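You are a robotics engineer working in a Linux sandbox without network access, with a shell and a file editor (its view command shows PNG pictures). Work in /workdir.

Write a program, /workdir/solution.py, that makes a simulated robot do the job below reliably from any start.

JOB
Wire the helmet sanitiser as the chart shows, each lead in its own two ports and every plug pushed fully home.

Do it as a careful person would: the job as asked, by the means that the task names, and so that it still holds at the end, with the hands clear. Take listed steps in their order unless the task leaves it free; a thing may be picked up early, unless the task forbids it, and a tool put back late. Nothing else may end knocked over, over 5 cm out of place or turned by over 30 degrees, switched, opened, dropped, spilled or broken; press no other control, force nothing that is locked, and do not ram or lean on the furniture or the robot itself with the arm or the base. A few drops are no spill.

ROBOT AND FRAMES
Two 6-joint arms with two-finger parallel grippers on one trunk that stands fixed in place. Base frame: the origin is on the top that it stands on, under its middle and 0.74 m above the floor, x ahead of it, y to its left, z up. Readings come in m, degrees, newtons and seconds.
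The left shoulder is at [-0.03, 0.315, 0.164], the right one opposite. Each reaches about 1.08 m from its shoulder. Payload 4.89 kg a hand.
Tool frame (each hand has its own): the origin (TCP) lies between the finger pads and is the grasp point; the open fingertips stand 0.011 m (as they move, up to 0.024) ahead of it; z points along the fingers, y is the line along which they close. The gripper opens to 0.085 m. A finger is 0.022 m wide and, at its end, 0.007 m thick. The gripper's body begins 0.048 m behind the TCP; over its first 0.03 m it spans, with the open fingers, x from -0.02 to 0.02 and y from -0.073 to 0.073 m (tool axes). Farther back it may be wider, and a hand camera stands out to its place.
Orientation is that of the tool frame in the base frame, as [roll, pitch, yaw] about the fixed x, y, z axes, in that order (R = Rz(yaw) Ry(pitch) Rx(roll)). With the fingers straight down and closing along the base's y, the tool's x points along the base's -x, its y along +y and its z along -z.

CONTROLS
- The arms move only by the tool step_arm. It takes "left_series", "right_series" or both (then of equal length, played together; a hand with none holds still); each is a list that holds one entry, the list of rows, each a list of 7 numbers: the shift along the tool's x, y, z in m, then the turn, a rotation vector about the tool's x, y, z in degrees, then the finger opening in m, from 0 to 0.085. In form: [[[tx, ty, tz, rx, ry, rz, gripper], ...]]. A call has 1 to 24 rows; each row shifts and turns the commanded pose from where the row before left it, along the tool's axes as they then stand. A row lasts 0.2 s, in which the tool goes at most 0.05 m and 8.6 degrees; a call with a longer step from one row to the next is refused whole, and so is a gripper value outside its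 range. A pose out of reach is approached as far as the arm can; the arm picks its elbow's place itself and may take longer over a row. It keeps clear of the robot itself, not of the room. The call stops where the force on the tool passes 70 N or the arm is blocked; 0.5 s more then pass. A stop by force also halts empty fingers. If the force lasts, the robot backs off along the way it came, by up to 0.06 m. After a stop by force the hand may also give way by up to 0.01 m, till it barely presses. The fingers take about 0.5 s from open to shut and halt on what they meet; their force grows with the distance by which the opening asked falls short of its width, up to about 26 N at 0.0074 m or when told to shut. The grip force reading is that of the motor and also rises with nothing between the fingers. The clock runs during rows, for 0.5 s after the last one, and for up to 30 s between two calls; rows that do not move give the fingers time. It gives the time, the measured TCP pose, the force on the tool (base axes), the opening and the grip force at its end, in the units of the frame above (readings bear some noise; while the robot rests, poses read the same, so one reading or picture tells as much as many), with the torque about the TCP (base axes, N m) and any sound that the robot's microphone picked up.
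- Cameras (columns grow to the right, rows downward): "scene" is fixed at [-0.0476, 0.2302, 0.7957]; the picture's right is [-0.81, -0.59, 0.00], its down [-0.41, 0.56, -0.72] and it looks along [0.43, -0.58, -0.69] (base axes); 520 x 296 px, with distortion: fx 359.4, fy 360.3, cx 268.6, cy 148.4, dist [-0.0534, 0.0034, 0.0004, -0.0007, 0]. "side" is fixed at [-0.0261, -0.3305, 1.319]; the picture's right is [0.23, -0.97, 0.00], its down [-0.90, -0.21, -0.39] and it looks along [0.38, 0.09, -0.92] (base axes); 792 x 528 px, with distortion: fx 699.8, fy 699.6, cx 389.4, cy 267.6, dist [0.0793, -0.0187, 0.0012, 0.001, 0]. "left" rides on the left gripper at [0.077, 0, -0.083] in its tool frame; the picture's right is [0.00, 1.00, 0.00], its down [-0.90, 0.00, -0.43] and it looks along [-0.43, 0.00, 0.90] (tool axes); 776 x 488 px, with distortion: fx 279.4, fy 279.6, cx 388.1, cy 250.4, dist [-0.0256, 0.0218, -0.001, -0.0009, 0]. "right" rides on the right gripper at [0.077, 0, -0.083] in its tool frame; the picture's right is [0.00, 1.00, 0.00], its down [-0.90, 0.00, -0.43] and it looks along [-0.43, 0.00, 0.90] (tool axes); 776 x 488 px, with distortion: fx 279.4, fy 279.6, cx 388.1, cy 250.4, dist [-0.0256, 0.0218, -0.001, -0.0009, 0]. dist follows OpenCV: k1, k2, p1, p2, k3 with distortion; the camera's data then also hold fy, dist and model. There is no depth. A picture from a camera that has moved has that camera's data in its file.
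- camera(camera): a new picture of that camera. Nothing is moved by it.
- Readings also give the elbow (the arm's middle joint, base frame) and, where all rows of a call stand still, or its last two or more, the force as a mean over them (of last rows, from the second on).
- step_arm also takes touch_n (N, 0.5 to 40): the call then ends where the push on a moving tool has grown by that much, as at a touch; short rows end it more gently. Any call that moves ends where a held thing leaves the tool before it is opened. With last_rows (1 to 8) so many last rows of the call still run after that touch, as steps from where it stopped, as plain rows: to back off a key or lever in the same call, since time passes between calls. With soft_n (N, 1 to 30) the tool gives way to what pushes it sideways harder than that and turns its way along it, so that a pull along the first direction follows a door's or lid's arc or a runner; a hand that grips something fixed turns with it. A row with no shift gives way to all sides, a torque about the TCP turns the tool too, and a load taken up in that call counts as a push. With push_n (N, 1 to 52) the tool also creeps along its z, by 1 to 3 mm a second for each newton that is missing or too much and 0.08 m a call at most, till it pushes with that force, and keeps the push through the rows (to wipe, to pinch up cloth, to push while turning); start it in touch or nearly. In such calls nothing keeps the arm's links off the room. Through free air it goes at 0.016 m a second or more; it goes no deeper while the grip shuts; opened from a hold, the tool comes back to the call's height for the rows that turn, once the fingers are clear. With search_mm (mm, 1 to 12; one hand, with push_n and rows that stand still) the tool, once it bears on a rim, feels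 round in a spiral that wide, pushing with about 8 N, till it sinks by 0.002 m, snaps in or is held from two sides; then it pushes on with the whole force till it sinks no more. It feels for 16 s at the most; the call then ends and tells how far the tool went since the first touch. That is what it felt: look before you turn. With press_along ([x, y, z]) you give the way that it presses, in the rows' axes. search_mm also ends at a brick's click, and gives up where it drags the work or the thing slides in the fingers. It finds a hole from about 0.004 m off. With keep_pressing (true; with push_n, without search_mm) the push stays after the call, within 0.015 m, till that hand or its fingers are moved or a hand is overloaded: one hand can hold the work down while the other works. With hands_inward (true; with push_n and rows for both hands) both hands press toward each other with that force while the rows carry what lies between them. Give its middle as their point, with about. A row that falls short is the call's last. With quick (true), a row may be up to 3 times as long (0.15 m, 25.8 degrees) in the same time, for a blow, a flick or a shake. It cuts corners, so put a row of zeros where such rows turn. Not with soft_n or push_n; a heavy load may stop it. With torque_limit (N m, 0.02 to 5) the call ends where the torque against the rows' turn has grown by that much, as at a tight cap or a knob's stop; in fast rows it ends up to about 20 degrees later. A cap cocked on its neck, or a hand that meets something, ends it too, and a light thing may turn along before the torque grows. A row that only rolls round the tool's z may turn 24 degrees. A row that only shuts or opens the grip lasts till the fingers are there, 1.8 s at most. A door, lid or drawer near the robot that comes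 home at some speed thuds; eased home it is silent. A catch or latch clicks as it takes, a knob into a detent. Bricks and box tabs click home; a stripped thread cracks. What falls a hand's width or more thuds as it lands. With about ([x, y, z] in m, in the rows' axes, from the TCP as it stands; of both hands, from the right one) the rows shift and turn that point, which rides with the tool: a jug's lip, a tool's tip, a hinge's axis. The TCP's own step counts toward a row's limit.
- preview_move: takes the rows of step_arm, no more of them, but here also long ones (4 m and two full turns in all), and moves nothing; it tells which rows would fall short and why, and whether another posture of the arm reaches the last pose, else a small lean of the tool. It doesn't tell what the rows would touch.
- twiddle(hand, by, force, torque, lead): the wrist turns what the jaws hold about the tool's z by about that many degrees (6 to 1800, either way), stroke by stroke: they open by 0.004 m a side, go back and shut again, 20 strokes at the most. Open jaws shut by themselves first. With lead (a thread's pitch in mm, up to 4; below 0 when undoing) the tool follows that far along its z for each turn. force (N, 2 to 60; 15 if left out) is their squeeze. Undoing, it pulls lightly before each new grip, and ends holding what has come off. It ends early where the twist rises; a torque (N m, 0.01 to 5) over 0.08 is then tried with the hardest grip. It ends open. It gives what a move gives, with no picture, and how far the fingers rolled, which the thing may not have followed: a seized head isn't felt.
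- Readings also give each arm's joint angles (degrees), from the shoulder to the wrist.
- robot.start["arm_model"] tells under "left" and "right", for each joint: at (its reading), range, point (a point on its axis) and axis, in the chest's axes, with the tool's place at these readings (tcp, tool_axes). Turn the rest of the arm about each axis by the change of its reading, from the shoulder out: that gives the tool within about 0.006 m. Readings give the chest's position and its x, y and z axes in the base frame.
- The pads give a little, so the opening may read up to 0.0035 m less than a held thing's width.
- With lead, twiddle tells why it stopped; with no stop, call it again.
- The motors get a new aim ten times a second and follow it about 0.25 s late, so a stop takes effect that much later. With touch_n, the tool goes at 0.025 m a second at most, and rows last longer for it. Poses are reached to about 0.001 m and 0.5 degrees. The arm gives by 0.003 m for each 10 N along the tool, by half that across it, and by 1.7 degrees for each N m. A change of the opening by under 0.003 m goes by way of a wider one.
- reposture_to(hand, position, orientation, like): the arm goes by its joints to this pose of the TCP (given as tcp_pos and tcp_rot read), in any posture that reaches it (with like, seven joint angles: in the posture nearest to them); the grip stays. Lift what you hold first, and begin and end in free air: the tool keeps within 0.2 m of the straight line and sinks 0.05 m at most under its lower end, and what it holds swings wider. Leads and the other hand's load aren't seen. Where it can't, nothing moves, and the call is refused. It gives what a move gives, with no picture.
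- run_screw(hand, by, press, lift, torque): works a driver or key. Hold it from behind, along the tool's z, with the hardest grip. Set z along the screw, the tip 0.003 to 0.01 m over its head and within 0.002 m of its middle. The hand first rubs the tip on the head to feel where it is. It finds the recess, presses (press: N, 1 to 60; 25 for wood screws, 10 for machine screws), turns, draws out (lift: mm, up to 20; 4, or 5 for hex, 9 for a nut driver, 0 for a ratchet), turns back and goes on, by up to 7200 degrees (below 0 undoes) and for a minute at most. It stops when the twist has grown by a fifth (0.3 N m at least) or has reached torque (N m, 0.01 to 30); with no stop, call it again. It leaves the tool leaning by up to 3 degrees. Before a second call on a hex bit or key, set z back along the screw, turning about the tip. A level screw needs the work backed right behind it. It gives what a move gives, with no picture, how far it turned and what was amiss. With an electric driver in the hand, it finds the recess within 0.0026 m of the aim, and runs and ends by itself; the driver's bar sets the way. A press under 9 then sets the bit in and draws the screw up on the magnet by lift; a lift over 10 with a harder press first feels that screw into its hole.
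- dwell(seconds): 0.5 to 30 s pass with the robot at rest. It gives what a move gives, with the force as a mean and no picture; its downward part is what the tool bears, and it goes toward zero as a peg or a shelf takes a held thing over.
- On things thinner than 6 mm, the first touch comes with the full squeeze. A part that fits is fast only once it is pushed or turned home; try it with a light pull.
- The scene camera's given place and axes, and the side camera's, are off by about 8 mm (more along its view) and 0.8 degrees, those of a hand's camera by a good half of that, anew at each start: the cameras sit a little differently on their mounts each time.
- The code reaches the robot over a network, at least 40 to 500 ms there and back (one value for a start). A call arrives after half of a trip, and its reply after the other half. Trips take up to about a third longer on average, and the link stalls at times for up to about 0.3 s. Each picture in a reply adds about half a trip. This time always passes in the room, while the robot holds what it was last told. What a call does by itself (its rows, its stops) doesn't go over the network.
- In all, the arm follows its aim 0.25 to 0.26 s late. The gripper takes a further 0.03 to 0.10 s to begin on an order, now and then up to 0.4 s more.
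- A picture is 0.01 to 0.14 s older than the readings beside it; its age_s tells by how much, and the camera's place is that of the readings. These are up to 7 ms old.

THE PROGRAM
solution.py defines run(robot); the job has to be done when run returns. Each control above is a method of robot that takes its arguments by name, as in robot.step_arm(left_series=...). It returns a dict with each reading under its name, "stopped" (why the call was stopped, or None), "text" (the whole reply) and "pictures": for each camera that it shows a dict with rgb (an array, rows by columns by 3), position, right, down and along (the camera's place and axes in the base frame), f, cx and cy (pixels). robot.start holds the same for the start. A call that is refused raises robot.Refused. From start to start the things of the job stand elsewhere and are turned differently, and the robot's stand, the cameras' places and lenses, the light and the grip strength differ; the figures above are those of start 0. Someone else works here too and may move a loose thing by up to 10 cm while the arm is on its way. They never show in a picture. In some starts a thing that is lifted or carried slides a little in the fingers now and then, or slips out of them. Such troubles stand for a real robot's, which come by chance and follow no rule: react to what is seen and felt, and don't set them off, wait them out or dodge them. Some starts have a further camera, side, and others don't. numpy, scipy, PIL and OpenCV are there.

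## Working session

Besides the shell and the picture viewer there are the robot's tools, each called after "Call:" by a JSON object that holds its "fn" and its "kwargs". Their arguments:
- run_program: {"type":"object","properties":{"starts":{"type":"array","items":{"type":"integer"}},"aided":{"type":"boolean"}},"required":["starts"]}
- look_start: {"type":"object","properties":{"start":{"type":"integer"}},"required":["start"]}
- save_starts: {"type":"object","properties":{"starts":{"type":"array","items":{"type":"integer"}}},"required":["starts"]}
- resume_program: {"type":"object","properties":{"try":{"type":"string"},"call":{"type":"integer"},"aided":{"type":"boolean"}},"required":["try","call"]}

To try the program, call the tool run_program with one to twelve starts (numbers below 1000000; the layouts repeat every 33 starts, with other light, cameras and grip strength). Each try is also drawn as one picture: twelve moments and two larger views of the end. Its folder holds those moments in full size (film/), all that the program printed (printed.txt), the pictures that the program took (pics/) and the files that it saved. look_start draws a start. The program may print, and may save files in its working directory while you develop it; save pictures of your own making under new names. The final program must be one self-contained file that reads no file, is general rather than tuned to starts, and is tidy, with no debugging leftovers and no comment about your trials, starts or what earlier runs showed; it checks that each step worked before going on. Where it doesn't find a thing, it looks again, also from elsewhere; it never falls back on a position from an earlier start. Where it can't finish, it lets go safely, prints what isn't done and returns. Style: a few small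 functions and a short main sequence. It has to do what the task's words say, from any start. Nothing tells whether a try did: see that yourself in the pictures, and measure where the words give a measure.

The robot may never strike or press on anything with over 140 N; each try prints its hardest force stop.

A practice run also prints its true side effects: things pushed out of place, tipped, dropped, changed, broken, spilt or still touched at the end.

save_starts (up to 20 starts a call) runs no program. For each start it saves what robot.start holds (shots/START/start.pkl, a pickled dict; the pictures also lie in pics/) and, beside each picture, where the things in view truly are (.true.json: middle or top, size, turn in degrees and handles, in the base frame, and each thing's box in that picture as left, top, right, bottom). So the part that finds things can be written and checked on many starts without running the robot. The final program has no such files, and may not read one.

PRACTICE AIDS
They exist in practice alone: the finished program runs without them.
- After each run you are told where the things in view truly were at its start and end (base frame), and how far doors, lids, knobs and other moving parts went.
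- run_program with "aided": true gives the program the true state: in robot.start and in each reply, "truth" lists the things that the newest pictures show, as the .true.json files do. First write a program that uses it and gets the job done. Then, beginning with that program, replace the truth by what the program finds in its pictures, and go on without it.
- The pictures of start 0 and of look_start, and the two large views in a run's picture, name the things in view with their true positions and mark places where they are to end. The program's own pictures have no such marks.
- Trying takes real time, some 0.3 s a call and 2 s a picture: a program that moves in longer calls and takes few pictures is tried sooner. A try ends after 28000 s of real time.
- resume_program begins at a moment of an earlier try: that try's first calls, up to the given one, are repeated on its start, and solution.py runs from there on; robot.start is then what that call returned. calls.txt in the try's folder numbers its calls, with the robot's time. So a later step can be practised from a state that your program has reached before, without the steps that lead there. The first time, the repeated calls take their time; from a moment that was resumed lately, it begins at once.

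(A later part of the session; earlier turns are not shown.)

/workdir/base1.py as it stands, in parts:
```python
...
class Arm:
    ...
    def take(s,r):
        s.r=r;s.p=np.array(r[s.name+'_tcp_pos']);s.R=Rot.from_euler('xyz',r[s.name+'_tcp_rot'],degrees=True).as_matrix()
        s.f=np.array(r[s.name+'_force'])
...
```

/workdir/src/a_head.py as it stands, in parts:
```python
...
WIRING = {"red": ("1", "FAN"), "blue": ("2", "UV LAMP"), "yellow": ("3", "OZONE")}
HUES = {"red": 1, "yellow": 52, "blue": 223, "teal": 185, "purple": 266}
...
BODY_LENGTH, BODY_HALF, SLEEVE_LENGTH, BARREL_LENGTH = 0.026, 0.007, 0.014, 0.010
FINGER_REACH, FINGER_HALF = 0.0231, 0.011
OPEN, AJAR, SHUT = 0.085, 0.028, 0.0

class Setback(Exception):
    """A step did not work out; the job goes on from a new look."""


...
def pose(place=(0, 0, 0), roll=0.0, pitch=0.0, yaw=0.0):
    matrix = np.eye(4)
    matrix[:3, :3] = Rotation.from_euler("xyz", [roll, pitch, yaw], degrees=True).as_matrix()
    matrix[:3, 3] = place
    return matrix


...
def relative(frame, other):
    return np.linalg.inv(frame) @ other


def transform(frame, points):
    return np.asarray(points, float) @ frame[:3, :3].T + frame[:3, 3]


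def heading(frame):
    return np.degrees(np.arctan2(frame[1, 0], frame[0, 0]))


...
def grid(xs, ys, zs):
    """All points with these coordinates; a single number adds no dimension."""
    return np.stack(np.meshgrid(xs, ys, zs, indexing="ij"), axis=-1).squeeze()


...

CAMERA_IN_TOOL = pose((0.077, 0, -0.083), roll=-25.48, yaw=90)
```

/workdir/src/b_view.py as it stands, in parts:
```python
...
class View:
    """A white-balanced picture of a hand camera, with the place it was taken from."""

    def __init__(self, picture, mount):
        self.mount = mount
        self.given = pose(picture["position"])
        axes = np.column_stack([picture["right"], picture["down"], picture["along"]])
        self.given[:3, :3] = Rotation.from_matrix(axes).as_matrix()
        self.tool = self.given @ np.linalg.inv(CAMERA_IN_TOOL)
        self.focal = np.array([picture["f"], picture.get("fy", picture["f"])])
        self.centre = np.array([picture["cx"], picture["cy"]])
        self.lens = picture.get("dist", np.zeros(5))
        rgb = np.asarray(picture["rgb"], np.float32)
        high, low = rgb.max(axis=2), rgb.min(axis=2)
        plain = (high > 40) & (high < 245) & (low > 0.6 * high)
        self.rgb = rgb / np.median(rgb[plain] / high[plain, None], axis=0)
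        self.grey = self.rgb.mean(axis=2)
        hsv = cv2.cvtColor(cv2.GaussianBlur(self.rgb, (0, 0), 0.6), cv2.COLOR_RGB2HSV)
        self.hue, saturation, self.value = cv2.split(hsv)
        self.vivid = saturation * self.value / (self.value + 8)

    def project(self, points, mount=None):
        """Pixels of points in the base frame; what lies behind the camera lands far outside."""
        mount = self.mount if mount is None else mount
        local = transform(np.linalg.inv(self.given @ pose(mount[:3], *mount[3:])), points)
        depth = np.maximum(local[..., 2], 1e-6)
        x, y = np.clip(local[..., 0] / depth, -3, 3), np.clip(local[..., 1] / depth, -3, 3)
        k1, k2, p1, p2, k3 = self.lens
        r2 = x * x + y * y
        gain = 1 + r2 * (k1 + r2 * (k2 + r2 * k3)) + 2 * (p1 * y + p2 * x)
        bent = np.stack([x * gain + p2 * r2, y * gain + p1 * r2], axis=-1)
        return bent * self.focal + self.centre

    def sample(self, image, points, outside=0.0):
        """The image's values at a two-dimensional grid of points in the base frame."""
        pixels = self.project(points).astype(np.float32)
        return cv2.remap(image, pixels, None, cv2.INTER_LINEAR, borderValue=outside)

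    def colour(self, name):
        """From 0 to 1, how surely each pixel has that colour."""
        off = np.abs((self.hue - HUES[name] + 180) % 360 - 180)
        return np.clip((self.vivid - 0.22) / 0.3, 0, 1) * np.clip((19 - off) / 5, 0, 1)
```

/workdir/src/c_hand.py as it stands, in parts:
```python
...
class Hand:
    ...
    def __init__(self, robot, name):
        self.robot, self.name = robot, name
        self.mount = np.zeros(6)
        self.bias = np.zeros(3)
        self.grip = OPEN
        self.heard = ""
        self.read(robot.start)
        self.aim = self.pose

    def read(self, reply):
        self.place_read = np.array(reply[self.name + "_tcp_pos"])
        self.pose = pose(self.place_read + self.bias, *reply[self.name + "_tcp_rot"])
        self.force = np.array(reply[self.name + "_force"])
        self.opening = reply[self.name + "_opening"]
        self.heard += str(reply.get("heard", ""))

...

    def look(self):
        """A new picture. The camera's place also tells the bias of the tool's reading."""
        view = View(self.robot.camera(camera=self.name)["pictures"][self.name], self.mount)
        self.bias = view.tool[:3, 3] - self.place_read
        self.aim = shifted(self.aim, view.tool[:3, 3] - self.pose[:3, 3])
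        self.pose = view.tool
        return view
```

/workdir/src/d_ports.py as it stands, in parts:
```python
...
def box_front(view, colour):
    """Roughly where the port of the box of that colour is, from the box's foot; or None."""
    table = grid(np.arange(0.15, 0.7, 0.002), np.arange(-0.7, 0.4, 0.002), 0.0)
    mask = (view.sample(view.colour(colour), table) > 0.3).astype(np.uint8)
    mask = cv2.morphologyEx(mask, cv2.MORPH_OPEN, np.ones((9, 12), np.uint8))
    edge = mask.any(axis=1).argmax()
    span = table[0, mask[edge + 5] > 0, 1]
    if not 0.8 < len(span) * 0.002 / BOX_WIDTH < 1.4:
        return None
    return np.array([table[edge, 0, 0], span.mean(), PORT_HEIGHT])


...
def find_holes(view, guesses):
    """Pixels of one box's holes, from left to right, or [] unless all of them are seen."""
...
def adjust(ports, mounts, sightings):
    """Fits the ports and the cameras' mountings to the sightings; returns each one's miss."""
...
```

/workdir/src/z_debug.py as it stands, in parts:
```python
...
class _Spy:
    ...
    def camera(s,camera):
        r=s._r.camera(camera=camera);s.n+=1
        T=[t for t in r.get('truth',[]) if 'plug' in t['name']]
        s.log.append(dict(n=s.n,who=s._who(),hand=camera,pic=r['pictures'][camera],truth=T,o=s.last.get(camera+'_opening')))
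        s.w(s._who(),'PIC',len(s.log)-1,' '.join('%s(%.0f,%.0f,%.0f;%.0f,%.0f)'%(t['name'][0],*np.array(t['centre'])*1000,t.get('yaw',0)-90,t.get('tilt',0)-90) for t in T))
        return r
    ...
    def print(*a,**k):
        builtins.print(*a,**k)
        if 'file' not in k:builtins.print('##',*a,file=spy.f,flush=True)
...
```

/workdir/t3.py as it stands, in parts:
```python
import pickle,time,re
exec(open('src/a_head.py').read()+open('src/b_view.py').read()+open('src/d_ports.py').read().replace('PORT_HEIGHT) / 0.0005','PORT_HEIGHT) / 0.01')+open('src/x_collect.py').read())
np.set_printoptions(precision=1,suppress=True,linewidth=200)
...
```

```bash
cd /workdir; python3 - <<'E'
import re
s=open('src/a_head.py').read()
s=s.replace('''CAMERA_IN_TOOL = pose((0.077, 0, -0.083), roll=-25.48, yaw=90)


''','')
open('src/a_head.py','w').write(s)
s=open('src/b_view.py').read()
a=s.index('    def __init__');b=s.index('        self.focal')
s=s[:a]+'''    def __init__(self, picture, given, mount):
        self.given, self.mount = given, mount
'''+s[b:]
open('src/b_view.py','w').write(s)
s=open('src/c_hand.py').read()
s=s.replace("        self.bias = np.zeros(3)\n","")
s=s.replace('''        self.place_read = np.array(reply[self.name + "_tcp_pos"])
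        self.pose = pose(self.place_read + self.bias, *reply''','''        self.pose = pose(reply[self.name + "_tcp_pos"], *reply''')
s=s.replace('''        self.read(robot.start)
        self.aim = self.pose
''','''        self.read(robot.start)
        self.aim = self.pose
        picture = robot.start["pictures"][name]
        axes = np.column_stack([picture["right"], picture["down"], picture["along"]])
        angles = Rotation.from_matrix(axes).as_euler("xyz", degrees=True)
        self.camera = relative(self.pose, pose(picture["position"], *angles))
''')
s=s[:s.index('    def look')]+'''    def look(self):
        picture = self.robot.camera(camera=self.name)["pictures"][self.name]
        return View(picture, self.pose @ self.camera, self.mount)


'''
open('src/c_hand.py','w').write(s)
E
cat > src/e_plugs.py <<'E'
# ---------------------------------------------------------------- the plugs

def plug_parts():
    """Corner points of a plug's convex parts: rounded body, sleeve and the cable's first bit."""
    def ring(x, radius):
        return [(x, radius * np.cos(a), radius * np.sin(a)) for a in np.arange(12) * np.pi / 6]

    rounding, end = 0.002, -BODY_LENGTH - SLEEVE_LENGTH
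    core = np.array([BODY_LENGTH / 2, BODY_HALF, BODY_HALF]) - rounding
    ways = grid((0, 1), (0, 1), (0, 1)).reshape(-1, 3)[1:]
    corner = core + rounding * ways / np.linalg.norm(ways, axis=1, keepdims=True)
    body = (grid((-1, 1), (-1, 1), (-1, 1)).reshape(-1, 1, 3) * corner).reshape(-1, 3)
    return [body - (BODY_LENGTH / 2, 0, 0), ring(-BODY_LENGTH, 0.005) + ring(end, 0.003),
            ring(end, 0.002) + ring(end - 0.006, 0.002)]


PLUG_PARTS = plug_parts()


def outlines(view, plug):
    return [cv2.convexHull(np.float32(view.project(transform(plug, part))))[:, 0]
            for part in PLUG_PARTS]


def distance_outside(hulls, pixels):
    """How far each pixel lies outside the outlines; negative within them."""
    distances = []
    for hull in hulls:
        edges = np.roll(hull, -1, axis=0) - hull
        normals = edges[:, ::-1] * (1, -1) / (np.linalg.norm(edges, axis=1, keepdims=True) + 1e-9)
        distances.append((pixels @ normals.T - (hull * normals).sum(axis=1)).max(axis=1))
    return np.min(distances, axis=0)


def mismatch(view, colour, near):
    """A function that compares a plug's outline with the picture, around the plug pose near."""
    hulls = outlines(view, near)[:2]
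    margin = 2 + 0.12 * np.sqrt(cv2.contourArea(hulls[0]))
    corners = np.vstack(hulls)
    low = np.clip(corners.min(axis=0) - margin, 0, view.grey.shape[::-1]).astype(int)
    high = np.clip(corners.max(axis=0) + margin + 1, 0, view.grey.shape[::-1]).astype(int)
    pixels = np.mgrid[low[0]:high[0], low[1]:high[1]].reshape(2, -1).T
    hidden = view.other_leads(colour)[pixels[:, 1], pixels[:, 0]] > 0.2
    pixels = pixels[(distance_outside(hulls, pixels) < margin) & ~hidden]
    seen = view.colours[colour][pixels[:, 1], pixels[:, 0]]
    if seen.sum() < 20:
        return lambda plug: np.ones(1)

    def compare(plug):
        drawn = 0.5 - 0.5 * np.tanh(distance_outside(outlines(view, plug), pixels) / 0.8)
        return (drawn - seen) / np.sqrt(seen.sum())

    return compare


def misfit(view, colour, plug):
    """The wrongly coloured area as a share of the plug's; near 0 where the plug truly is."""
    return float(np.sum(mismatch(view, colour, plug)(plug) ** 2))


def fit_plug(view, colour, plug, freedom):
    """Moves a plug's pose to match the picture; returns it with its misfit.

    freedom tells how far off it may well be: along its x, y, z and about them.
    """
    free = np.flatnonzero(freedom)

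    def moved(values):
        change = np.zeros(6)
        change[free] = values * np.take(freedom, free)
        return plug @ pose(change[:3], *change[3:])

    values = np.zeros(len(free))
    for _ in range(3):
        compare = mismatch(view, colour, moved(values))
        values = least_squares(lambda v: np.r_[compare(moved(v - 10)), 0.01 * (v - 10)],
                               values + 10, diff_step=3e-4, ftol=1e-3, max_nfev=12).x - 10
    return moved(values), misfit(view, colour, moved(values))


def lying(x, y, yaw):
    return pose((x, y, BODY_HALF), yaw=yaw)


def find_loose(view, colour, front, skip=()):
    """Poses of the plugs of one colour that lie on the table, the best seen first."""
    mask = view.colours[colour].copy()
    for plug in skip:
        for hull in outlines(view, plug):
            cv2.fillConvexPoly(mask, np.int32(hull.round()), 0.0)
    table = grid(np.arange(0.05, front + 0.03, 0.001), np.arange(-0.66, 0.32, 0.001), BODY_HALF)
    bulk = cv2.GaussianBlur(view.sample(mask, table), (0, 0), 5)
    found = []
    for _ in range(4):
        peak = np.unravel_index(bulk.argmax(), bulk.shape)
        if bulk[peak] < 0.55:
            break
        cv2.circle(bulk, (int(peak[1]), int(peak[0])), 28, 0.0, -1)
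        trials = [lying(*table[peak][:2], yaw) @ pose((BODY_LENGTH / 2, 0, 0))
                  for yaw in range(0, 360, 20)]
        trials.sort(key=lambda plug: misfit(view, colour, plug))
        plug, error = min((fit_plug(view, colour, plug, ON_TABLE) for plug in trials[:2]),
                          key=lambda fit: fit[1])
        if error < GOOD_FIT and all(apart(plug, other) > 0.012 for other, _ in found):
            found.append((plug, error))
    return [plug for plug, _ in sorted(found, key=lambda fit: fit[1])]


E
python3 - <<'E'
s=open('/workdir/src/b_view.py').read()
a=s.index('        self.hue, saturation');b=s.index('    def project')
s=s[:a]+'''        hue, saturation, value = cv2.split(hsv)
        vivid = np.clip((saturation * value / (value + 8) - 0.22) / 0.3, 0, 1)
        self.colours = {name: vivid * np.clip((19 - abs((hue - own + 180) % 360 - 180)) / 5, 0, 1)
                        for name, own in HUES.items()}

'''+s[b:s.index('    def colour(')]+'''    def other_leads(self, colour):
        return sum(self.colours[other] for other in WIRING if other != colour)


'''
open('/workdir/src/b_view.py','w').write(s)
for f in ('d_ports','x_collect'):
    s=open(f'/workdir/src/{f}.py').read().replace('view.colour(colour)','view.colours[colour]');open(f'/workdir/src/{f}.py','w').write(s)
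s=open('/workdir/src/a_head.py').read()
s=s.replace('''FINGER_REACH, FINGER_HALF = 0.0231''','''FINGER_REACH, FINGER_HALF = 0.0243''').replace('''

class Setback''','''
# How far a plug may be from where it is expected: along its x, y, z and about them.
ON_TABLE = (0.01, 0.01, 0, 0, 0, 20)
IN_FINGERS = (0.003, 0.001, 0.003, 0, 6, 0)
IN_PORT = (0.005, 0.001, 0, 0, 0, 0)
GOOD_FIT = 0.15


class Setback''').replace('''def heading''','''def apart(frame, other):
    return np.linalg.norm(frame[:3, 3] - other[:3, 3])


def heading''')
open('/workdir/src/a_head.py','w').write(s)
E
cat > t4.py <<'E'
import pickle,time,re
exec(''.join(open(f'src/{f}.py').read() for f in ('a_head','b_view','d_ports','e_plugs','x_collect')))
np.set_printoptions(precision=1,suppress=True,linewidth=200)
CAM=pose((0.077, 0, -0.083), roll=-25.48, yaw=90)
D=[];E=[]
for s in (2,7,10,20,23,26,32):
    L=pickle.load(open(f'runs/008_start{s}/log.pkl','rb'))
    tr=open(f'runs/008_start{s}/trace.txt').read().split('\n');T=[]
    for a,b in zip(tr,tr[1:]):
      if 'PIC' in b:
          m=re.findall(r'\[(.*?)\]',a);T.append(pose(np.array(m[0].split(),float)/1000,*eval(m[1])))
    M={'left':np.zeros(6),'right':np.zeros(6)}
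    V=[View(l['pic'],t@CAM,M[l['hand']]) for l,t in zip(L,T)]
    oz,uv=box_front(V[0],'teal'),box_front(V[0],'purple');t=(oz+uv)/2;fan=uv-[0,.14,0]
    ports={'O':oz,'1':t+[0,.055,0],'2':t,'3':t-[0,.055,0],'U':uv,'F':fan};S=[]
    for i,ns in {2:'123',1:'123',3:'123',4:'123',5:'U',6:'F',7:'F',11:'123',10:'123',12:'123',13:'123',9:'O',14:'U',15:'F'}.items():
        if i>=len(V):continue
        h=find_holes(V[i],[ports[n] for n in ns])
        S+=[(n,V[i],p) for n,p in zip(ns,h)]
        if i in (2,4,11,13):adjust(ports,list(M.values()),S)
    m=adjust(ports,list(M.values()),S)
    for i in (0,8,4,13):
        t0=time.time();o=[]
        for c in WIRING:
            for p in find_loose(V[i],c,ports['2'][0]):
                mid=transform(p,(-0.015,0,0));tt=min((t for l in L for t in l['truth'] if c in t['name']),key=lambda t:np.linalg.norm(mid-t['centre']))
                o.append([*(mid-tt['centre'])[:2]*1000,heading(p)-tt['yaw']+90,misfit(V[i],c,p)*100])
                if i in(4,13) and o[-1][3]<5 and s in (2,10,26):D.append((V[i],c,p))
        o=np.array(o);print(s,i,len(o),'%.1fs'%(time.time()-t0),o.mean(0),abs(o).max(0))
def parts(L,H,r,r1,r2,S,rc):
    def ring(x, radius):
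        return [(x, radius * np.cos(a), radius * np.sin(a)) for a in np.arange(12) * np.pi / 6]
    end=-L-S;core=np.array([L/2,H,H])-r
    ways = grid((0, 1), (0, 1), (0, 1)).reshape(-1, 3)[1:]
    corner = core + r * ways / np.linalg.norm(ways, axis=1, keepdims=True)
    body = (grid((-1, 1), (-1, 1), (-1, 1)).reshape(-1, 1, 3) * corner).reshape(-1, 3)
    return [body-(L/2,0,0),ring(-L,r1)+ring(end,r2),ring(end,rc)+ring(end-.006,rc)]
R=[]
for v,c,p in D:
    cmp=mismatch(v,c,p)
    def f(x):
        global PLUG_PARTS
        PLUG_PARTS=parts(*x[:7]/1000);return cmp(p@pose(((x[7]-10)/1000,(x[8]-10)/1000,0),yaw=x[9]-10))
    R.append(least_squares(f,[26,7,2,5,3,14,2,10,10,10],diff_step=3e-3).x)
print(np.median(R,0),np.std(R,0))
E
python3 t4.py
```

```text
2 0 6 0.5s [-0.4 -0.3  0.3  3.5] [1.  1.3 2.  5.3]
2 8 6 0.5s [-0.4  1.2  0.1  3.2] [0.9 2.  2.3 4.2]
2 4 6 0.8s [-0.   0.7  0.4  2.8] [0.7 2.2 2.4 4.7]
2 13 6 1.1s [0.2 0.6 0.3 2.8] [0.9 2.  2.7 5.2]
7 0 6 0.5s [-0.1 -0.6  0.3  2.8] [0.7 1.4 1.8 3.5]
7 8 6 0.5s [ 0.2  0.7 -0.1  3.4] [0.9 1.4 2.  4.8]
7 4 6 1.2s [-0.5  0.5  0.4  2.6] [1.2 0.9 1.3 3.9]
7 13 6 1.2s [-0.3 -0.1  0.1  2.9] [1.3 0.5 1.3 5.2]
10 0 6 0.5s [0.  0.3 0.2 3. ] [0.8 1.  1.2 4.2]
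10 8 6 0.5s [-0.3  1.1  0.1  2.9] [0.9 2.4 0.6 3.6]
10 4 6 1.5s [-0.   0.9  0.3  2.7] [0.6 2.4 1.6 4.6]
10 13 6 1.5s [0.1 1.1 0.4 2.6] [0.6 3.3 1.8 4.6]
20 0 6 0.6s [ 1.  -0.1  0.4  3.2] [1.6 0.6 2.1 4.7]
20 8 5 0.6s [ 0.6  1.3 -0.   3.1] [0.9 1.6 1.7 4.3]
20 4 6 1.5s [0.8 0.6 0.4 2.8] [1.5 2.7 2.4 4.3]
20 13 6 1.4s [ 0.5  0.5 -0.1  3.3] [1.2 2.3 1.7 4.3]
23 0 6 0.7s [-0.8 -1.   0.7  3.1] [2.3 1.3 1.9 4.7]
23 8 6 0.7s [-0.3  1.1  0.4  3.2] [1.5 2.1 1.7 4.2]
23 4 6 1.2s [-0.5 -0.8  0.5  3. ] [1.9 1.1 1.1 4.3]
23 13 6 1.3s [ 0.1 -0.6  2.2  2.7] [ 1.9  1.1 10.   4.6]
26 0 6 0.8s [ 0.1 -1.  -0.   3.5] [0.8 2.2 1.6 5. ]
26 8 6 0.5s [-0.3  0.4 -0.2  3.2] [0.8 2.2 1.3 4.1]
26 4 5 1.0s [ 0.   0.7 -0.6  3.4] [1.1 2.8 1.3 4.8]
26 13 5 1.0s [ 0.3  0.4 -0.7  3. ] [1.  2.3 1.3 4.1]
32 0 6 0.7s [-0.7  0.  -0.   3.2] [1.5 0.4 1.3 4.2]
32 8 6 0.6s [ 0.5  0.3 -0.2  3.8] [1.2 0.9 1.8 4.4]
32 4 6 1.3s [-0.1  0.3 -0.2  3. ] [1.2 0.6 0.9 3.8]
32 13 5 1.1s [-0.2  0.8 -0.7  3.6] [0.5 2.5 1.4 5. ]
[27.9  6.9  3.1  5.2  2.6 12.5  2.  10.7 10.  10. ] [0.7 0.2 0.5 0.2 0.2 0.5 0.2 0.3 0.1 0.1]
```

```bash
cd /workdir && ls -la . src && cat src/a_head.py src/b_view.py src/c_hand.py
```

```text
.:
total 84
drwxr-xr-x  8 agent agent  4096 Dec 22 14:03 .
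drwxr-xr-x 22 root  root   4096 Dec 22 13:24 ..
-rw-r--r--  1 agent agent  2550 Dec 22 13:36 ba0.py
-rw-r--r--  1 agent agent  2055 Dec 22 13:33 base0.py
-rw-r--r--  1 agent agent  2568 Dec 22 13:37 base1.py
-rw-r--r--  1 agent agent  1425 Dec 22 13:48 col0.py
-rw-r--r--  1 agent agent   349 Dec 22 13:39 crop.py
-rw-r--r--  1 agent agent   725 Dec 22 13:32 mont.py
drwxr-xr-x  2 agent agent  4096 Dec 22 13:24 pics
drwxr-xr-x 16 agent agent  4096 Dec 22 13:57 runs
drwxr-xr-x 47 agent agent  4096 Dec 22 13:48 shots
-rw-r--r--  1 agent agent 11742 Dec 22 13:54 solution.py
drwxr-xr-x  2 agent agent  4096 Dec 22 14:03 src
drwxr-xr-x  3 agent agent  4096 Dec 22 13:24 start0
-rw-r--r--  1 agent agent   819 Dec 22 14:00 t1.py
-rw-r--r--  1 agent agent  1693 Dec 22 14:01 t2.py
-rw-r--r--  1 agent agent  1719 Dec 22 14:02 t3.py
-rw-r--r--  1 agent agent  2544 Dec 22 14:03 t4.py
drwxr-xr-x  2 agent agent  4096 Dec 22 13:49 v

src:
total 40
drwxr-xr-x 2 agent agent 4096 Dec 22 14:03 .
drwxr-xr-x 8 agent agent 4096 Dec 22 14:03 ..
-rw-r--r-- 1 agent agent 2552 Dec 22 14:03 a_head.py
-rw-r--r-- 1 agent agent 2208 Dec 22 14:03 b_view.py
-rw-r--r-- 1 agent agent 3198 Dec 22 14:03 c_hand.py
-rw-r--r-- 1 agent agent 3386 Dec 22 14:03 d_ports.py
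-rw-r--r-- 1 agent agent 4625 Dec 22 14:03 e_plugs.py
-rw-r--r-- 1 agent agent 1637 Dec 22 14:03 x_collect.py
-rw-r--r-- 1 agent agent 2145 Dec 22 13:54 z_debug.py
"""Wires the helmet sanitiser: three leads, each from a timer port to a device's port.

Both hand cameras are calibrated on the ports. Then, plug by plug: look, pick up the one that
is least in the way, measure how it sits in the fingers, press it home and check it.
Lengths are in m and angles in degrees; a pose is a 4 x 4 matrix in the base frame.
"""
import cv2
import numpy as np
from scipy.optimize import least_squares
from scipy.spatial.transform import Rotation

# The wiring chart: each lead's two ports.
WIRING = {"red": ("1", "FAN"), "blue": ("2", "UV LAMP"), "yellow": ("3", "OZONE")}
HUES = {"red": 1, "yellow": 52, "blue": 223, "teal": 185, "purple": 266}

PORT_HEIGHT, PORT_RADIUS, TIMER_PITCH = 0.040, 0.003, 0.055
BOX_WIDTH, BOX_HEIGHT = 0.09, 0.095
# A plug's frame lies in the front face of its square body, with x along the barrel.
BODY_LENGTH, BODY_HALF, SLEEVE_LENGTH, BARREL_LENGTH = 0.026, 0.007, 0.014, 0.010
FINGER_REACH, FINGER_HALF = 0.0243, 0.011
OPEN, AJAR, SHUT = 0.085, 0.028, 0.0

# How far a plug may be from where it is expected: along its x, y, z and about them.
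ON_TABLE = (0.01, 0.01, 0, 0, 0, 20)
IN_FINGERS = (0.003, 0.001, 0.003, 0, 6, 0)
IN_PORT = (0.005, 0.001, 0, 0, 0, 0)
GOOD_FIT = 0.15


class Setback(Exception):
    """A step did not work out; the job goes on from a new look."""


# ---------------------------------------------------------------- geometry

def pose(place=(0, 0, 0), roll=0.0, pitch=0.0, yaw=0.0):
    matrix = np.eye(4)
    matrix[:3, :3] = Rotation.from_euler("xyz", [roll, pitch, yaw], degrees=True).as_matrix()
    matrix[:3, 3] = place
    return matrix


def shifted(frame, by):
    """The pose moved along the base's axes."""
    return pose(by) @ frame


def relative(frame, other):
    return np.linalg.inv(frame) @ other


def transform(frame, points):
    return np.asarray(points, float) @ frame[:3, :3].T + frame[:3, 3]


def apart(frame, other):
    return np.linalg.norm(frame[:3, 3] - other[:3, 3])


def heading(frame):
    return np.degrees(np.arctan2(frame[1, 0], frame[0, 0]))


def turn_of(frame):
    return Rotation.from_matrix(frame[:3, :3]).as_rotvec(degrees=True)


def grid(xs, ys, zs):
    """All points with these coordinates; a single number adds no dimension."""
    return np.stack(np.meshgrid(xs, ys, zs, indexing="ij"), axis=-1).squeeze()


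def pointing(place, tilt=0.0, yaw=0.0, roll=0.0):
    """A tool pose with the camera behind and the fingers down, tilted ahead by tilt."""
    return pose(place, roll=roll, yaw=yaw) @ pose(pitch=180 - tilt)


# ---------------------------------------------------------------- pictures

class View:
    """A white-balanced picture of a hand camera, with the place it was taken from."""

    def __init__(self, picture, given, mount):
        self.given, self.mount = given, mount
        self.focal = np.array([picture["f"], picture.get("fy", picture["f"])])
        self.centre = np.array([picture["cx"], picture["cy"]])
        self.lens = picture.get("dist", np.zeros(5))
        rgb = np.asarray(picture["rgb"], np.float32)
        high, low = rgb.max(axis=2), rgb.min(axis=2)
        plain = (high > 40) & (high < 245) & (low > 0.6 * high)
        self.rgb = rgb / np.median(rgb[plain] / high[plain, None], axis=0)
        self.grey = self.rgb.mean(axis=2)
        hsv = cv2.cvtColor(cv2.GaussianBlur(self.rgb, (0, 0), 0.6), cv2.COLOR_RGB2HSV)
        hue, saturation, value = cv2.split(hsv)
        vivid = np.clip((saturation * value / (value + 8) - 0.22) / 0.3, 0, 1)
        self.colours = {name: vivid * np.clip((19 - abs((hue - own + 180) % 360 - 180)) / 5, 0, 1)
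                        for name, own in HUES.items()}

    def project(self, points, mount=None):
        """Pixels of points in the base frame; what lies behind the camera lands far outside."""
        mount = self.mount if mount is None else mount
        local = transform(np.linalg.inv(self.given @ pose(mount[:3], *mount[3:])), points)
        depth = np.maximum(local[..., 2], 1e-6)
        x, y = np.clip(local[..., 0] / depth, -3, 3), np.clip(local[..., 1] / depth, -3, 3)
        k1, k2, p1, p2, k3 = self.lens
        r2 = x * x + y * y
        gain = 1 + r2 * (k1 + r2 * (k2 + r2 * k3)) + 2 * (p1 * y + p2 * x)
        bent = np.stack([x * gain + p2 * r2, y * gain + p1 * r2], axis=-1)
        return bent * self.focal + self.centre

    def sample(self, image, points, outside=0.0):
        """The image's values at a two-dimensional grid of points in the base frame."""
        pixels = self.project(points).astype(np.float32)
        return cv2.remap(image, pixels, None, cv2.INTER_LINEAR, borderValue=outside)

    def other_leads(self, colour):
        return sum(self.colours[other] for other in WIRING if other != colour)


# ---------------------------------------------------------------- moving a hand

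class Hand:
    """One arm: keeps track of its commanded pose, its readings and its camera's mounting."""

    def __init__(self, robot, name):
        self.robot, self.name = robot, name
        self.mount = np.zeros(6)
        self.grip = OPEN
        self.heard = ""
        self.read(robot.start)
        self.aim = self.pose
        picture = robot.start["pictures"][name]
        axes = np.column_stack([picture["right"], picture["down"], picture["along"]])
        angles = Rotation.from_matrix(axes).as_euler("xyz", degrees=True)
        self.camera = relative(self.pose, pose(picture["position"], *angles))

    def read(self, reply):
        self.pose = pose(reply[self.name + "_tcp_pos"], *reply[self.name + "_tcp_rot"])
        self.force = np.array(reply[self.name + "_force"])
        self.opening = reply[self.name + "_opening"]
        self.heard += str(reply.get("heard", ""))

    def rows(self, start, goals, stride, swing):
        """Rows that lead in straight lines from start through the goals."""
        rows = []
        for goal in goals:
            way = relative(start, goal)
            turn = turn_of(way)
            count = 1 + int(max(np.linalg.norm(way[:3, 3]) / stride, np.linalg.norm(turn) / swing))
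            for i in range(count):
                back = Rotation.from_rotvec(-turn * i / count, degrees=True)
                rows.append(np.r_[back.apply(way[:3, 3] / count), turn / count, self.grip].tolist())
            start = goal
        return rows

    def step(self, rows, **options):
        """Plays rows; returns why they ended early, or None."""
        reply = self.robot.step_arm(**{self.name + "_series": [rows]}, **options)
        self.read(reply)
        trouble = reply["stopped"] or next((key for key in reply if "out of reach" in key), None)
        if trouble:
            self.aim = self.pose
        return trouble

    def stay(self, count, **options):
        return self.step([[0.0] * 6 + [self.grip]] * count, **options)

        self.grip = opening
        self.stay(2)

    def move(self, *goals, stride=0.04, **options):
        rows = self.rows(self.aim, goals + goals[-1:], stride, 8.0)
        for first in range(0, len(rows), 24):
            trouble = self.step(rows[first:first + 24], **options)
            if trouble:
                raise Setback(trouble)
        self.aim = goals[-1]

    def settle(self, goal, within=0.001):
        """Takes up the joints' play by small corrections."""
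        for _ in range(3):
            miss = goal[:3, 3] - self.pose[:3, 3]
            if np.abs(miss).max() < within:
                return
            self.move(shifted(self.aim, np.clip(0.7 * miss, -0.003, 0.003)))

    def reaches(self, *goals):
        rows = self.rows(self.aim, goals, np.inf, 170.0)
        reply = self.robot.preview_move(**{self.name + "_series": [rows]})
        return not any("fall short" in key for key in reply)

    def look(self):
        picture = self.robot.camera(camera=self.name)["pictures"][self.name]
        return View(picture, self.pose @ self.camera, self.mount)
```

```bash
cd /workdir && cat src/d_ports.py src/e_plugs.py src/x_collect.py src/z_debug.py
```

```text
# ---------------------------------------------------------------- the ports

def box_front(view, colour):
    """Roughly where the port of the box of that colour is, from the box's foot; or None."""
    table = grid(np.arange(0.15, 0.7, 0.002), np.arange(-0.7, 0.4, 0.002), 0.0)
    mask = (view.sample(view.colours[colour], table) > 0.3).astype(np.uint8)
    mask = cv2.morphologyEx(mask, cv2.MORPH_OPEN, np.ones((9, 12), np.uint8))
    edge = mask.any(axis=1).argmax()
    span = table[0, mask[edge + 5] > 0, 1]
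    if not 0.8 < len(span) * 0.002 / BOX_WIDTH < 1.4:
        return None
    return np.array([table[edge, 0, 0], span.mean(), PORT_HEIGHT])


def hole_likeness(face, cell):
    """How much each spot of a face looks like a dark hole in a metal ring, from -1 to 1."""
    half = round(0.008 / cell)
    radius = np.hypot(*np.mgrid[-half:half + 1, -half:half + 1]) * cell
    hole, ring = radius < PORT_RADIUS, abs(radius - PORT_RADIUS - 0.0005) < 0.0005
    patterns = [cv2.GaussianBlur(np.float32(shine * ring - hole), (0, 0), 0.0005 / cell)
                for shine in (0.0, 1.0, 3.0, 10.0)]
    scores = [cv2.matchTemplate(face, pattern, cv2.TM_CCOEFF_NORMED) for pattern in patterns]
    return np.pad(np.max(scores, axis=0), half)


def find_holes(view, guesses):
    """Pixels of one box's holes, from left to right, or [] unless all of them are seen."""
    cell = 0.0002
    x, y, z = np.mean(guesses, axis=0)
    reach = 0.04 + TIMER_PITCH * (len(guesses) - 1) / 2
    face = grid(x, y - np.arange(-reach, reach, cell), z + np.arange(-0.03, 0.03, cell))
    likeness = hole_likeness(view.sample(view.rgb[..., 2], face), cell)
    holes = []
    for _ in guesses:
        best = np.unravel_index(likeness.argmax(), likeness.shape)
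        if likeness[best] < 0.72:
            return []
        near = np.linalg.norm(face - face[best], axis=2) < 0.01
        weights = np.clip(likeness[near] - 0.9 * likeness[best], 0, None)
        holes.append(np.average(face[near], axis=0, weights=weights))
        likeness[near] = 0
    holes.sort(key=lambda hole: -hole[1])
    if np.any(abs(np.diff(holes, axis=0) - (0, -TIMER_PITCH, 0)) > 0.008):
        return []
    return view.project(holes)


def adjust(ports, mounts, sightings):
    """Fits the ports and the cameras' mountings to the sightings; returns each one's miss."""
    names = list(ports)
    places = np.array([ports[name] for name in names])

    def unpack(values):
        return values[:places.size].reshape(-1, 3), values[places.size:].reshape(-1, 6)

    def misses(values):
        points, tried = unpack(values)
        mount_of = {id(mount): new for mount, new in zip(mounts, tried)}
        pixels = [view.project(points[names.index(name)], mount_of[id(view.mount)]) - pixel
                  for name, view, pixel in sightings]
        return np.r_[np.ravel(pixels) / 0.15, (points[:, 2] - PORT_HEIGHT) / 0.0005,
                     np.ravel(points - places) / 0.05, np.ravel(tried / ([0.02] * 3 + [1.0] * 3))]

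    fit = least_squares(misses, np.r_[places.ravel(), np.ravel(mounts)], loss="soft_l1",
                        f_scale=2.0, x_scale="jac", max_nfev=30)
    points, fitted = unpack(fit.x)
    ports.update(zip(names, points))
    for mount, new in zip(mounts, fitted):
        mount[:] = new
    return 0.15 * np.linalg.norm(fit.fun[:2 * len(sightings)].reshape(-1, 2), axis=1)


# ---------------------------------------------------------------- the plugs

def plug_parts():
    """Corner points of a plug's convex parts: rounded body, sleeve and the cable's first bit."""
    def ring(x, radius):
        return [(x, radius * np.cos(a), radius * np.sin(a)) for a in np.arange(12) * np.pi / 6]

    rounding, end = 0.002, -BODY_LENGTH - SLEEVE_LENGTH
    core = np.array([BODY_LENGTH / 2, BODY_HALF, BODY_HALF]) - rounding
    ways = grid((0, 1), (0, 1), (0, 1)).reshape(-1, 3)[1:]
    corner = core + rounding * ways / np.linalg.norm(ways, axis=1, keepdims=True)
    body = (grid((-1, 1), (-1, 1), (-1, 1)).reshape(-1, 1, 3) * corner).reshape(-1, 3)
    return [body - (BODY_LENGTH / 2, 0, 0), ring(-BODY_LENGTH, 0.005) + ring(end, 0.003),
            ring(end, 0.002) + ring(end - 0.006, 0.002)]


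PLUG_PARTS = plug_parts()


def outlines(view, plug):
    return [cv2.convexHull(np.float32(view.project(transform(plug, part))))[:, 0]
            for part in PLUG_PARTS]


def distance_outside(hulls, pixels):
    """How far each pixel lies outside the outlines; negative within them."""
    distances = []
    for hull in hulls:
        edges = np.roll(hull, -1, axis=0) - hull
        normals = edges[:, ::-1] * (1, -1) / (np.linalg.norm(edges, axis=1, keepdims=True) + 1e-9)
        distances.append((pixels @ normals.T - (hull * normals).sum(axis=1)).max(axis=1))
    return np.min(distances, axis=0)


def mismatch(view, colour, near):
    """A function that compares a plug's outline with the picture, around the plug pose near."""
    hulls = outlines(view, near)[:2]
    margin = 2 + 0.12 * np.sqrt(cv2.contourArea(hulls[0]))
    corners = np.vstack(hulls)
    low = np.clip(corners.min(axis=0) - margin, 0, view.grey.shape[::-1]).astype(int)
    high = np.clip(corners.max(axis=0) + margin + 1, 0, view.grey.shape[::-1]).astype(int)
    pixels = np.mgrid[low[0]:high[0], low[1]:high[1]].reshape(2, -1).T
    hidden = view.other_leads(colour)[pixels[:, 1], pixels[:, 0]] > 0.2
    pixels = pixels[(distance_outside(hulls, pixels) < margin) & ~hidden]
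    seen = view.colours[colour][pixels[:, 1], pixels[:, 0]]
    if seen.sum() < 20:
        return lambda plug: np.ones(1)

    def compare(plug):
        drawn = 0.5 - 0.5 * np.tanh(distance_outside(outlines(view, plug), pixels) / 0.8)
        return (drawn - seen) / np.sqrt(seen.sum())

    return compare


def misfit(view, colour, plug):
    """The wrongly coloured area as a share of the plug's; near 0 where the plug truly is."""
    return float(np.sum(mismatch(view, colour, plug)(plug) ** 2))


def fit_plug(view, colour, plug, freedom):
    """Moves a plug's pose to match the picture; returns it with its misfit.

    freedom tells how far off it may well be: along its x, y, z and about them.
    """
    free = np.flatnonzero(freedom)

    def moved(values):
        change = np.zeros(6)
        change[free] = values * np.take(freedom, free)
        return plug @ pose(change[:3], *change[3:])

    values = np.zeros(len(free))
    for _ in range(3):
        compare = mismatch(view, colour, moved(values))
        values = least_squares(lambda v: np.r_[compare(moved(v - 10)), 0.01 * (v - 10)],
                               values + 10, diff_step=3e-4, ftol=1e-3, max_nfev=12).x - 10
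    return moved(values), misfit(view, colour, moved(values))


def lying(x, y, yaw):
    return pose((x, y, BODY_HALF), yaw=yaw)


def find_loose(view, colour, front, skip=()):
    """Poses of the plugs of one colour that lie on the table, the best seen first."""
    mask = view.colours[colour].copy()
    for plug in skip:
        for hull in outlines(view, plug):
            cv2.fillConvexPoly(mask, np.int32(hull.round()), 0.0)
    table = grid(np.arange(0.05, front + 0.03, 0.001), np.arange(-0.66, 0.32, 0.001), BODY_HALF)
    bulk = cv2.GaussianBlur(view.sample(mask, table), (0, 0), 5)
    found = []
    for _ in range(4):
        peak = np.unravel_index(bulk.argmax(), bulk.shape)
        if bulk[peak] < 0.55:
            break
        cv2.circle(bulk, (int(peak[1]), int(peak[0])), 28, 0.0, -1)
        trials = [lying(*table[peak][:2], yaw) @ pose((BODY_LENGTH / 2, 0, 0))
                  for yaw in range(0, 360, 20)]
        trials.sort(key=lambda plug: misfit(view, colour, plug))
        plug, error = min((fit_plug(view, colour, plug, ON_TABLE) for plug in trials[:2]),
                          key=lambda fit: fit[1])
        if error < GOOD_FIT and all(apart(plug, other) > 0.012 for other, _ in found):
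            found.append((plug, error))
    return [plug for plug, _ in sorted(found, key=lambda fit: fit[1])]


def box_front(view, colour):
    table = grid(np.arange(0.15, 0.7, 0.002), np.arange(-0.7, 0.4, 0.002), 0.0)
    mask = (view.sample(view.colours[colour], table) > 0.5).astype(np.uint8)
    mask = cv2.morphologyEx(mask, cv2.MORPH_OPEN, np.ones((7, 15), np.uint8))
    wide = np.flatnonzero(mask.sum(axis=1) * 0.002 > 0.5 * BOX_WIDTH)
    edge = wide[0]
    return np.array([table[edge, 0, 0], table[edge + 2, mask[edge + 2] > 0, 1].mean(), PORT_HEIGHT])
def at(th,sgn=-1,r=0.36,z=0.33):
    c,s=np.cos(np.radians(th)),np.sin(np.radians(th))
    return pointing([0.06+r*c+0.134*s,sgn*(0.42+r*s-0.134*c),z],yaw=-th/2)
def facing(P,tilt,yaw,roll,d):
    T=pointing(P,tilt,yaw,roll)@pose((0,0,-d))
    T[0,3]=min(T[0,3],P[0]-0.05)
    return T
def run(robot):
    L,R=Hand(robot,'left'),Hand(robot,'right')
    L.move(pointing((0.33,L.pose[1,3],0.32)),pointing((0.33,0.3,0.3)))
    R.move(pointing((0.36,R.pose[1,3],0.32)),pointing((0.33,-0.25,0.28)),pointing((0.26,-0.15,0.25)))
    v=R.look();oz,uv=box_front(v,'teal'),box_front(v,'purple');print(oz*1000,uv*1000)
    t=(oz+uv)/2;fan=uv-[0,0.14,0]
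    def shots(H,lst):
        for a in lst:
            T=facing(*a)
            if H.reaches(T):H.move(T);H.look()
            else:print(H.name,'skip',a)
    cal=[(t,30,-35,0,0.11),(t,30,0,20,0.10),(t,30,35,0,0.11),(t,5,0,-15,0.10)]
    shots(R,cal+[(uv,10,0,0,0.06),(fan,5,0,0,0.06),(fan,10,-25,-30,0.07)])
    R.move(shifted(R.aim,(-0.0,0,0.1)),pointing((0.36,-0.42,0.3)),*[at(a) for a in (40,75,110,145)])
    L.move(pointing((0.26,-0.12,0.25),-10));L.look()
    shots(L,[(oz,25,0,0,0.07)]+cal+[(uv,25,0,0,0.07),(fan,25,-20,-20,0.07)])


# ---- debug wrapper
import pickle as _pk, time as _tm, sys as _sys
np.set_printoptions(precision=1,suppress=True,linewidth=200)
class _Spy:
    def __init__(s,robot):
        s._r=robot;s.start=robot.start;s.Refused=robot.Refused;s.n=0;s.log=[];s.f=open('trace.txt','w');s.last=robot.start
    def _who(s):
        f=_sys._getframe(2);o=[]
        while f and f.f_code.co_name!='run':
            if f.f_code.co_name not in('step','stay','<genexpr>','<listcomp>'):o.append(f.f_code.co_name)
            f=f.f_back
        return '<'.join(o[:3])
    def w(s,*a):print(s.n,*a,file=s.f,flush=True)
    def step_arm(s,**k):
        r=s._r.step_arm(**k);s.n+=1;s.last=r;h='left' if 'left_series' in k else 'right'
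        s.w(s._who(),h[0],len(k[h+'_series'][0]),{a:b for a,b in k.items() if 'series' not in a and a!='press_along'} or '',r['clock'],np.array(r[h+'_tcp_pos'])*1000,r[h+'_tcp_rot'],'f',r[h+'_force'],'o',r[h+'_opening'],r[h+'_finger_force'],(r['stopped'] or '')[:110],{a:b for a,b in r.items() if not a.startswith(('left_','right_','chest','stopped')) and 'allow' not in a and a not in('text','pictures','truth','clock')} or '')
        return r
    def preview_move(s,**k):
        r=s._r.preview_move(**k);s.n+=1;s.w(s._who(),list(k)[0][0],r['text'][:110]);return r
    def camera(s,camera):
        r=s._r.camera(camera=camera);s.n+=1
        T=[t for t in r.get('truth',[]) if 'plug' in t['name']]
        s.log.append(dict(n=s.n,who=s._who(),hand=camera,pic=r['pictures'][camera],truth=T,o=s.last.get(camera+'_opening')))
        s.w(s._who(),'PIC',len(s.log)-1,' '.join('%s(%.0f,%.0f,%.0f;%.0f,%.0f)'%(t['name'][0],*np.array(t['centre'])*1000,t.get('yaw',0)-90,t.get('tilt',0)-90) for t in T))
        return r
    def __getattr__(s,a):
        def call(**k):
            r=getattr(s._r,a)(**k);s.n+=1;s.w(a,k,r['stopped']);return r
        return call
_run=run
def run(robot):
    global print
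    spy=_Spy(robot);import builtins
    def print(*a,**k):
        builtins.print(*a,**k)
        if 'file' not in k:builtins.print('##',*a,file=spy.f,flush=True)
    try:_run(spy)
    finally:_pk.dump(spy.log,open('log.pkl','wb'))
```

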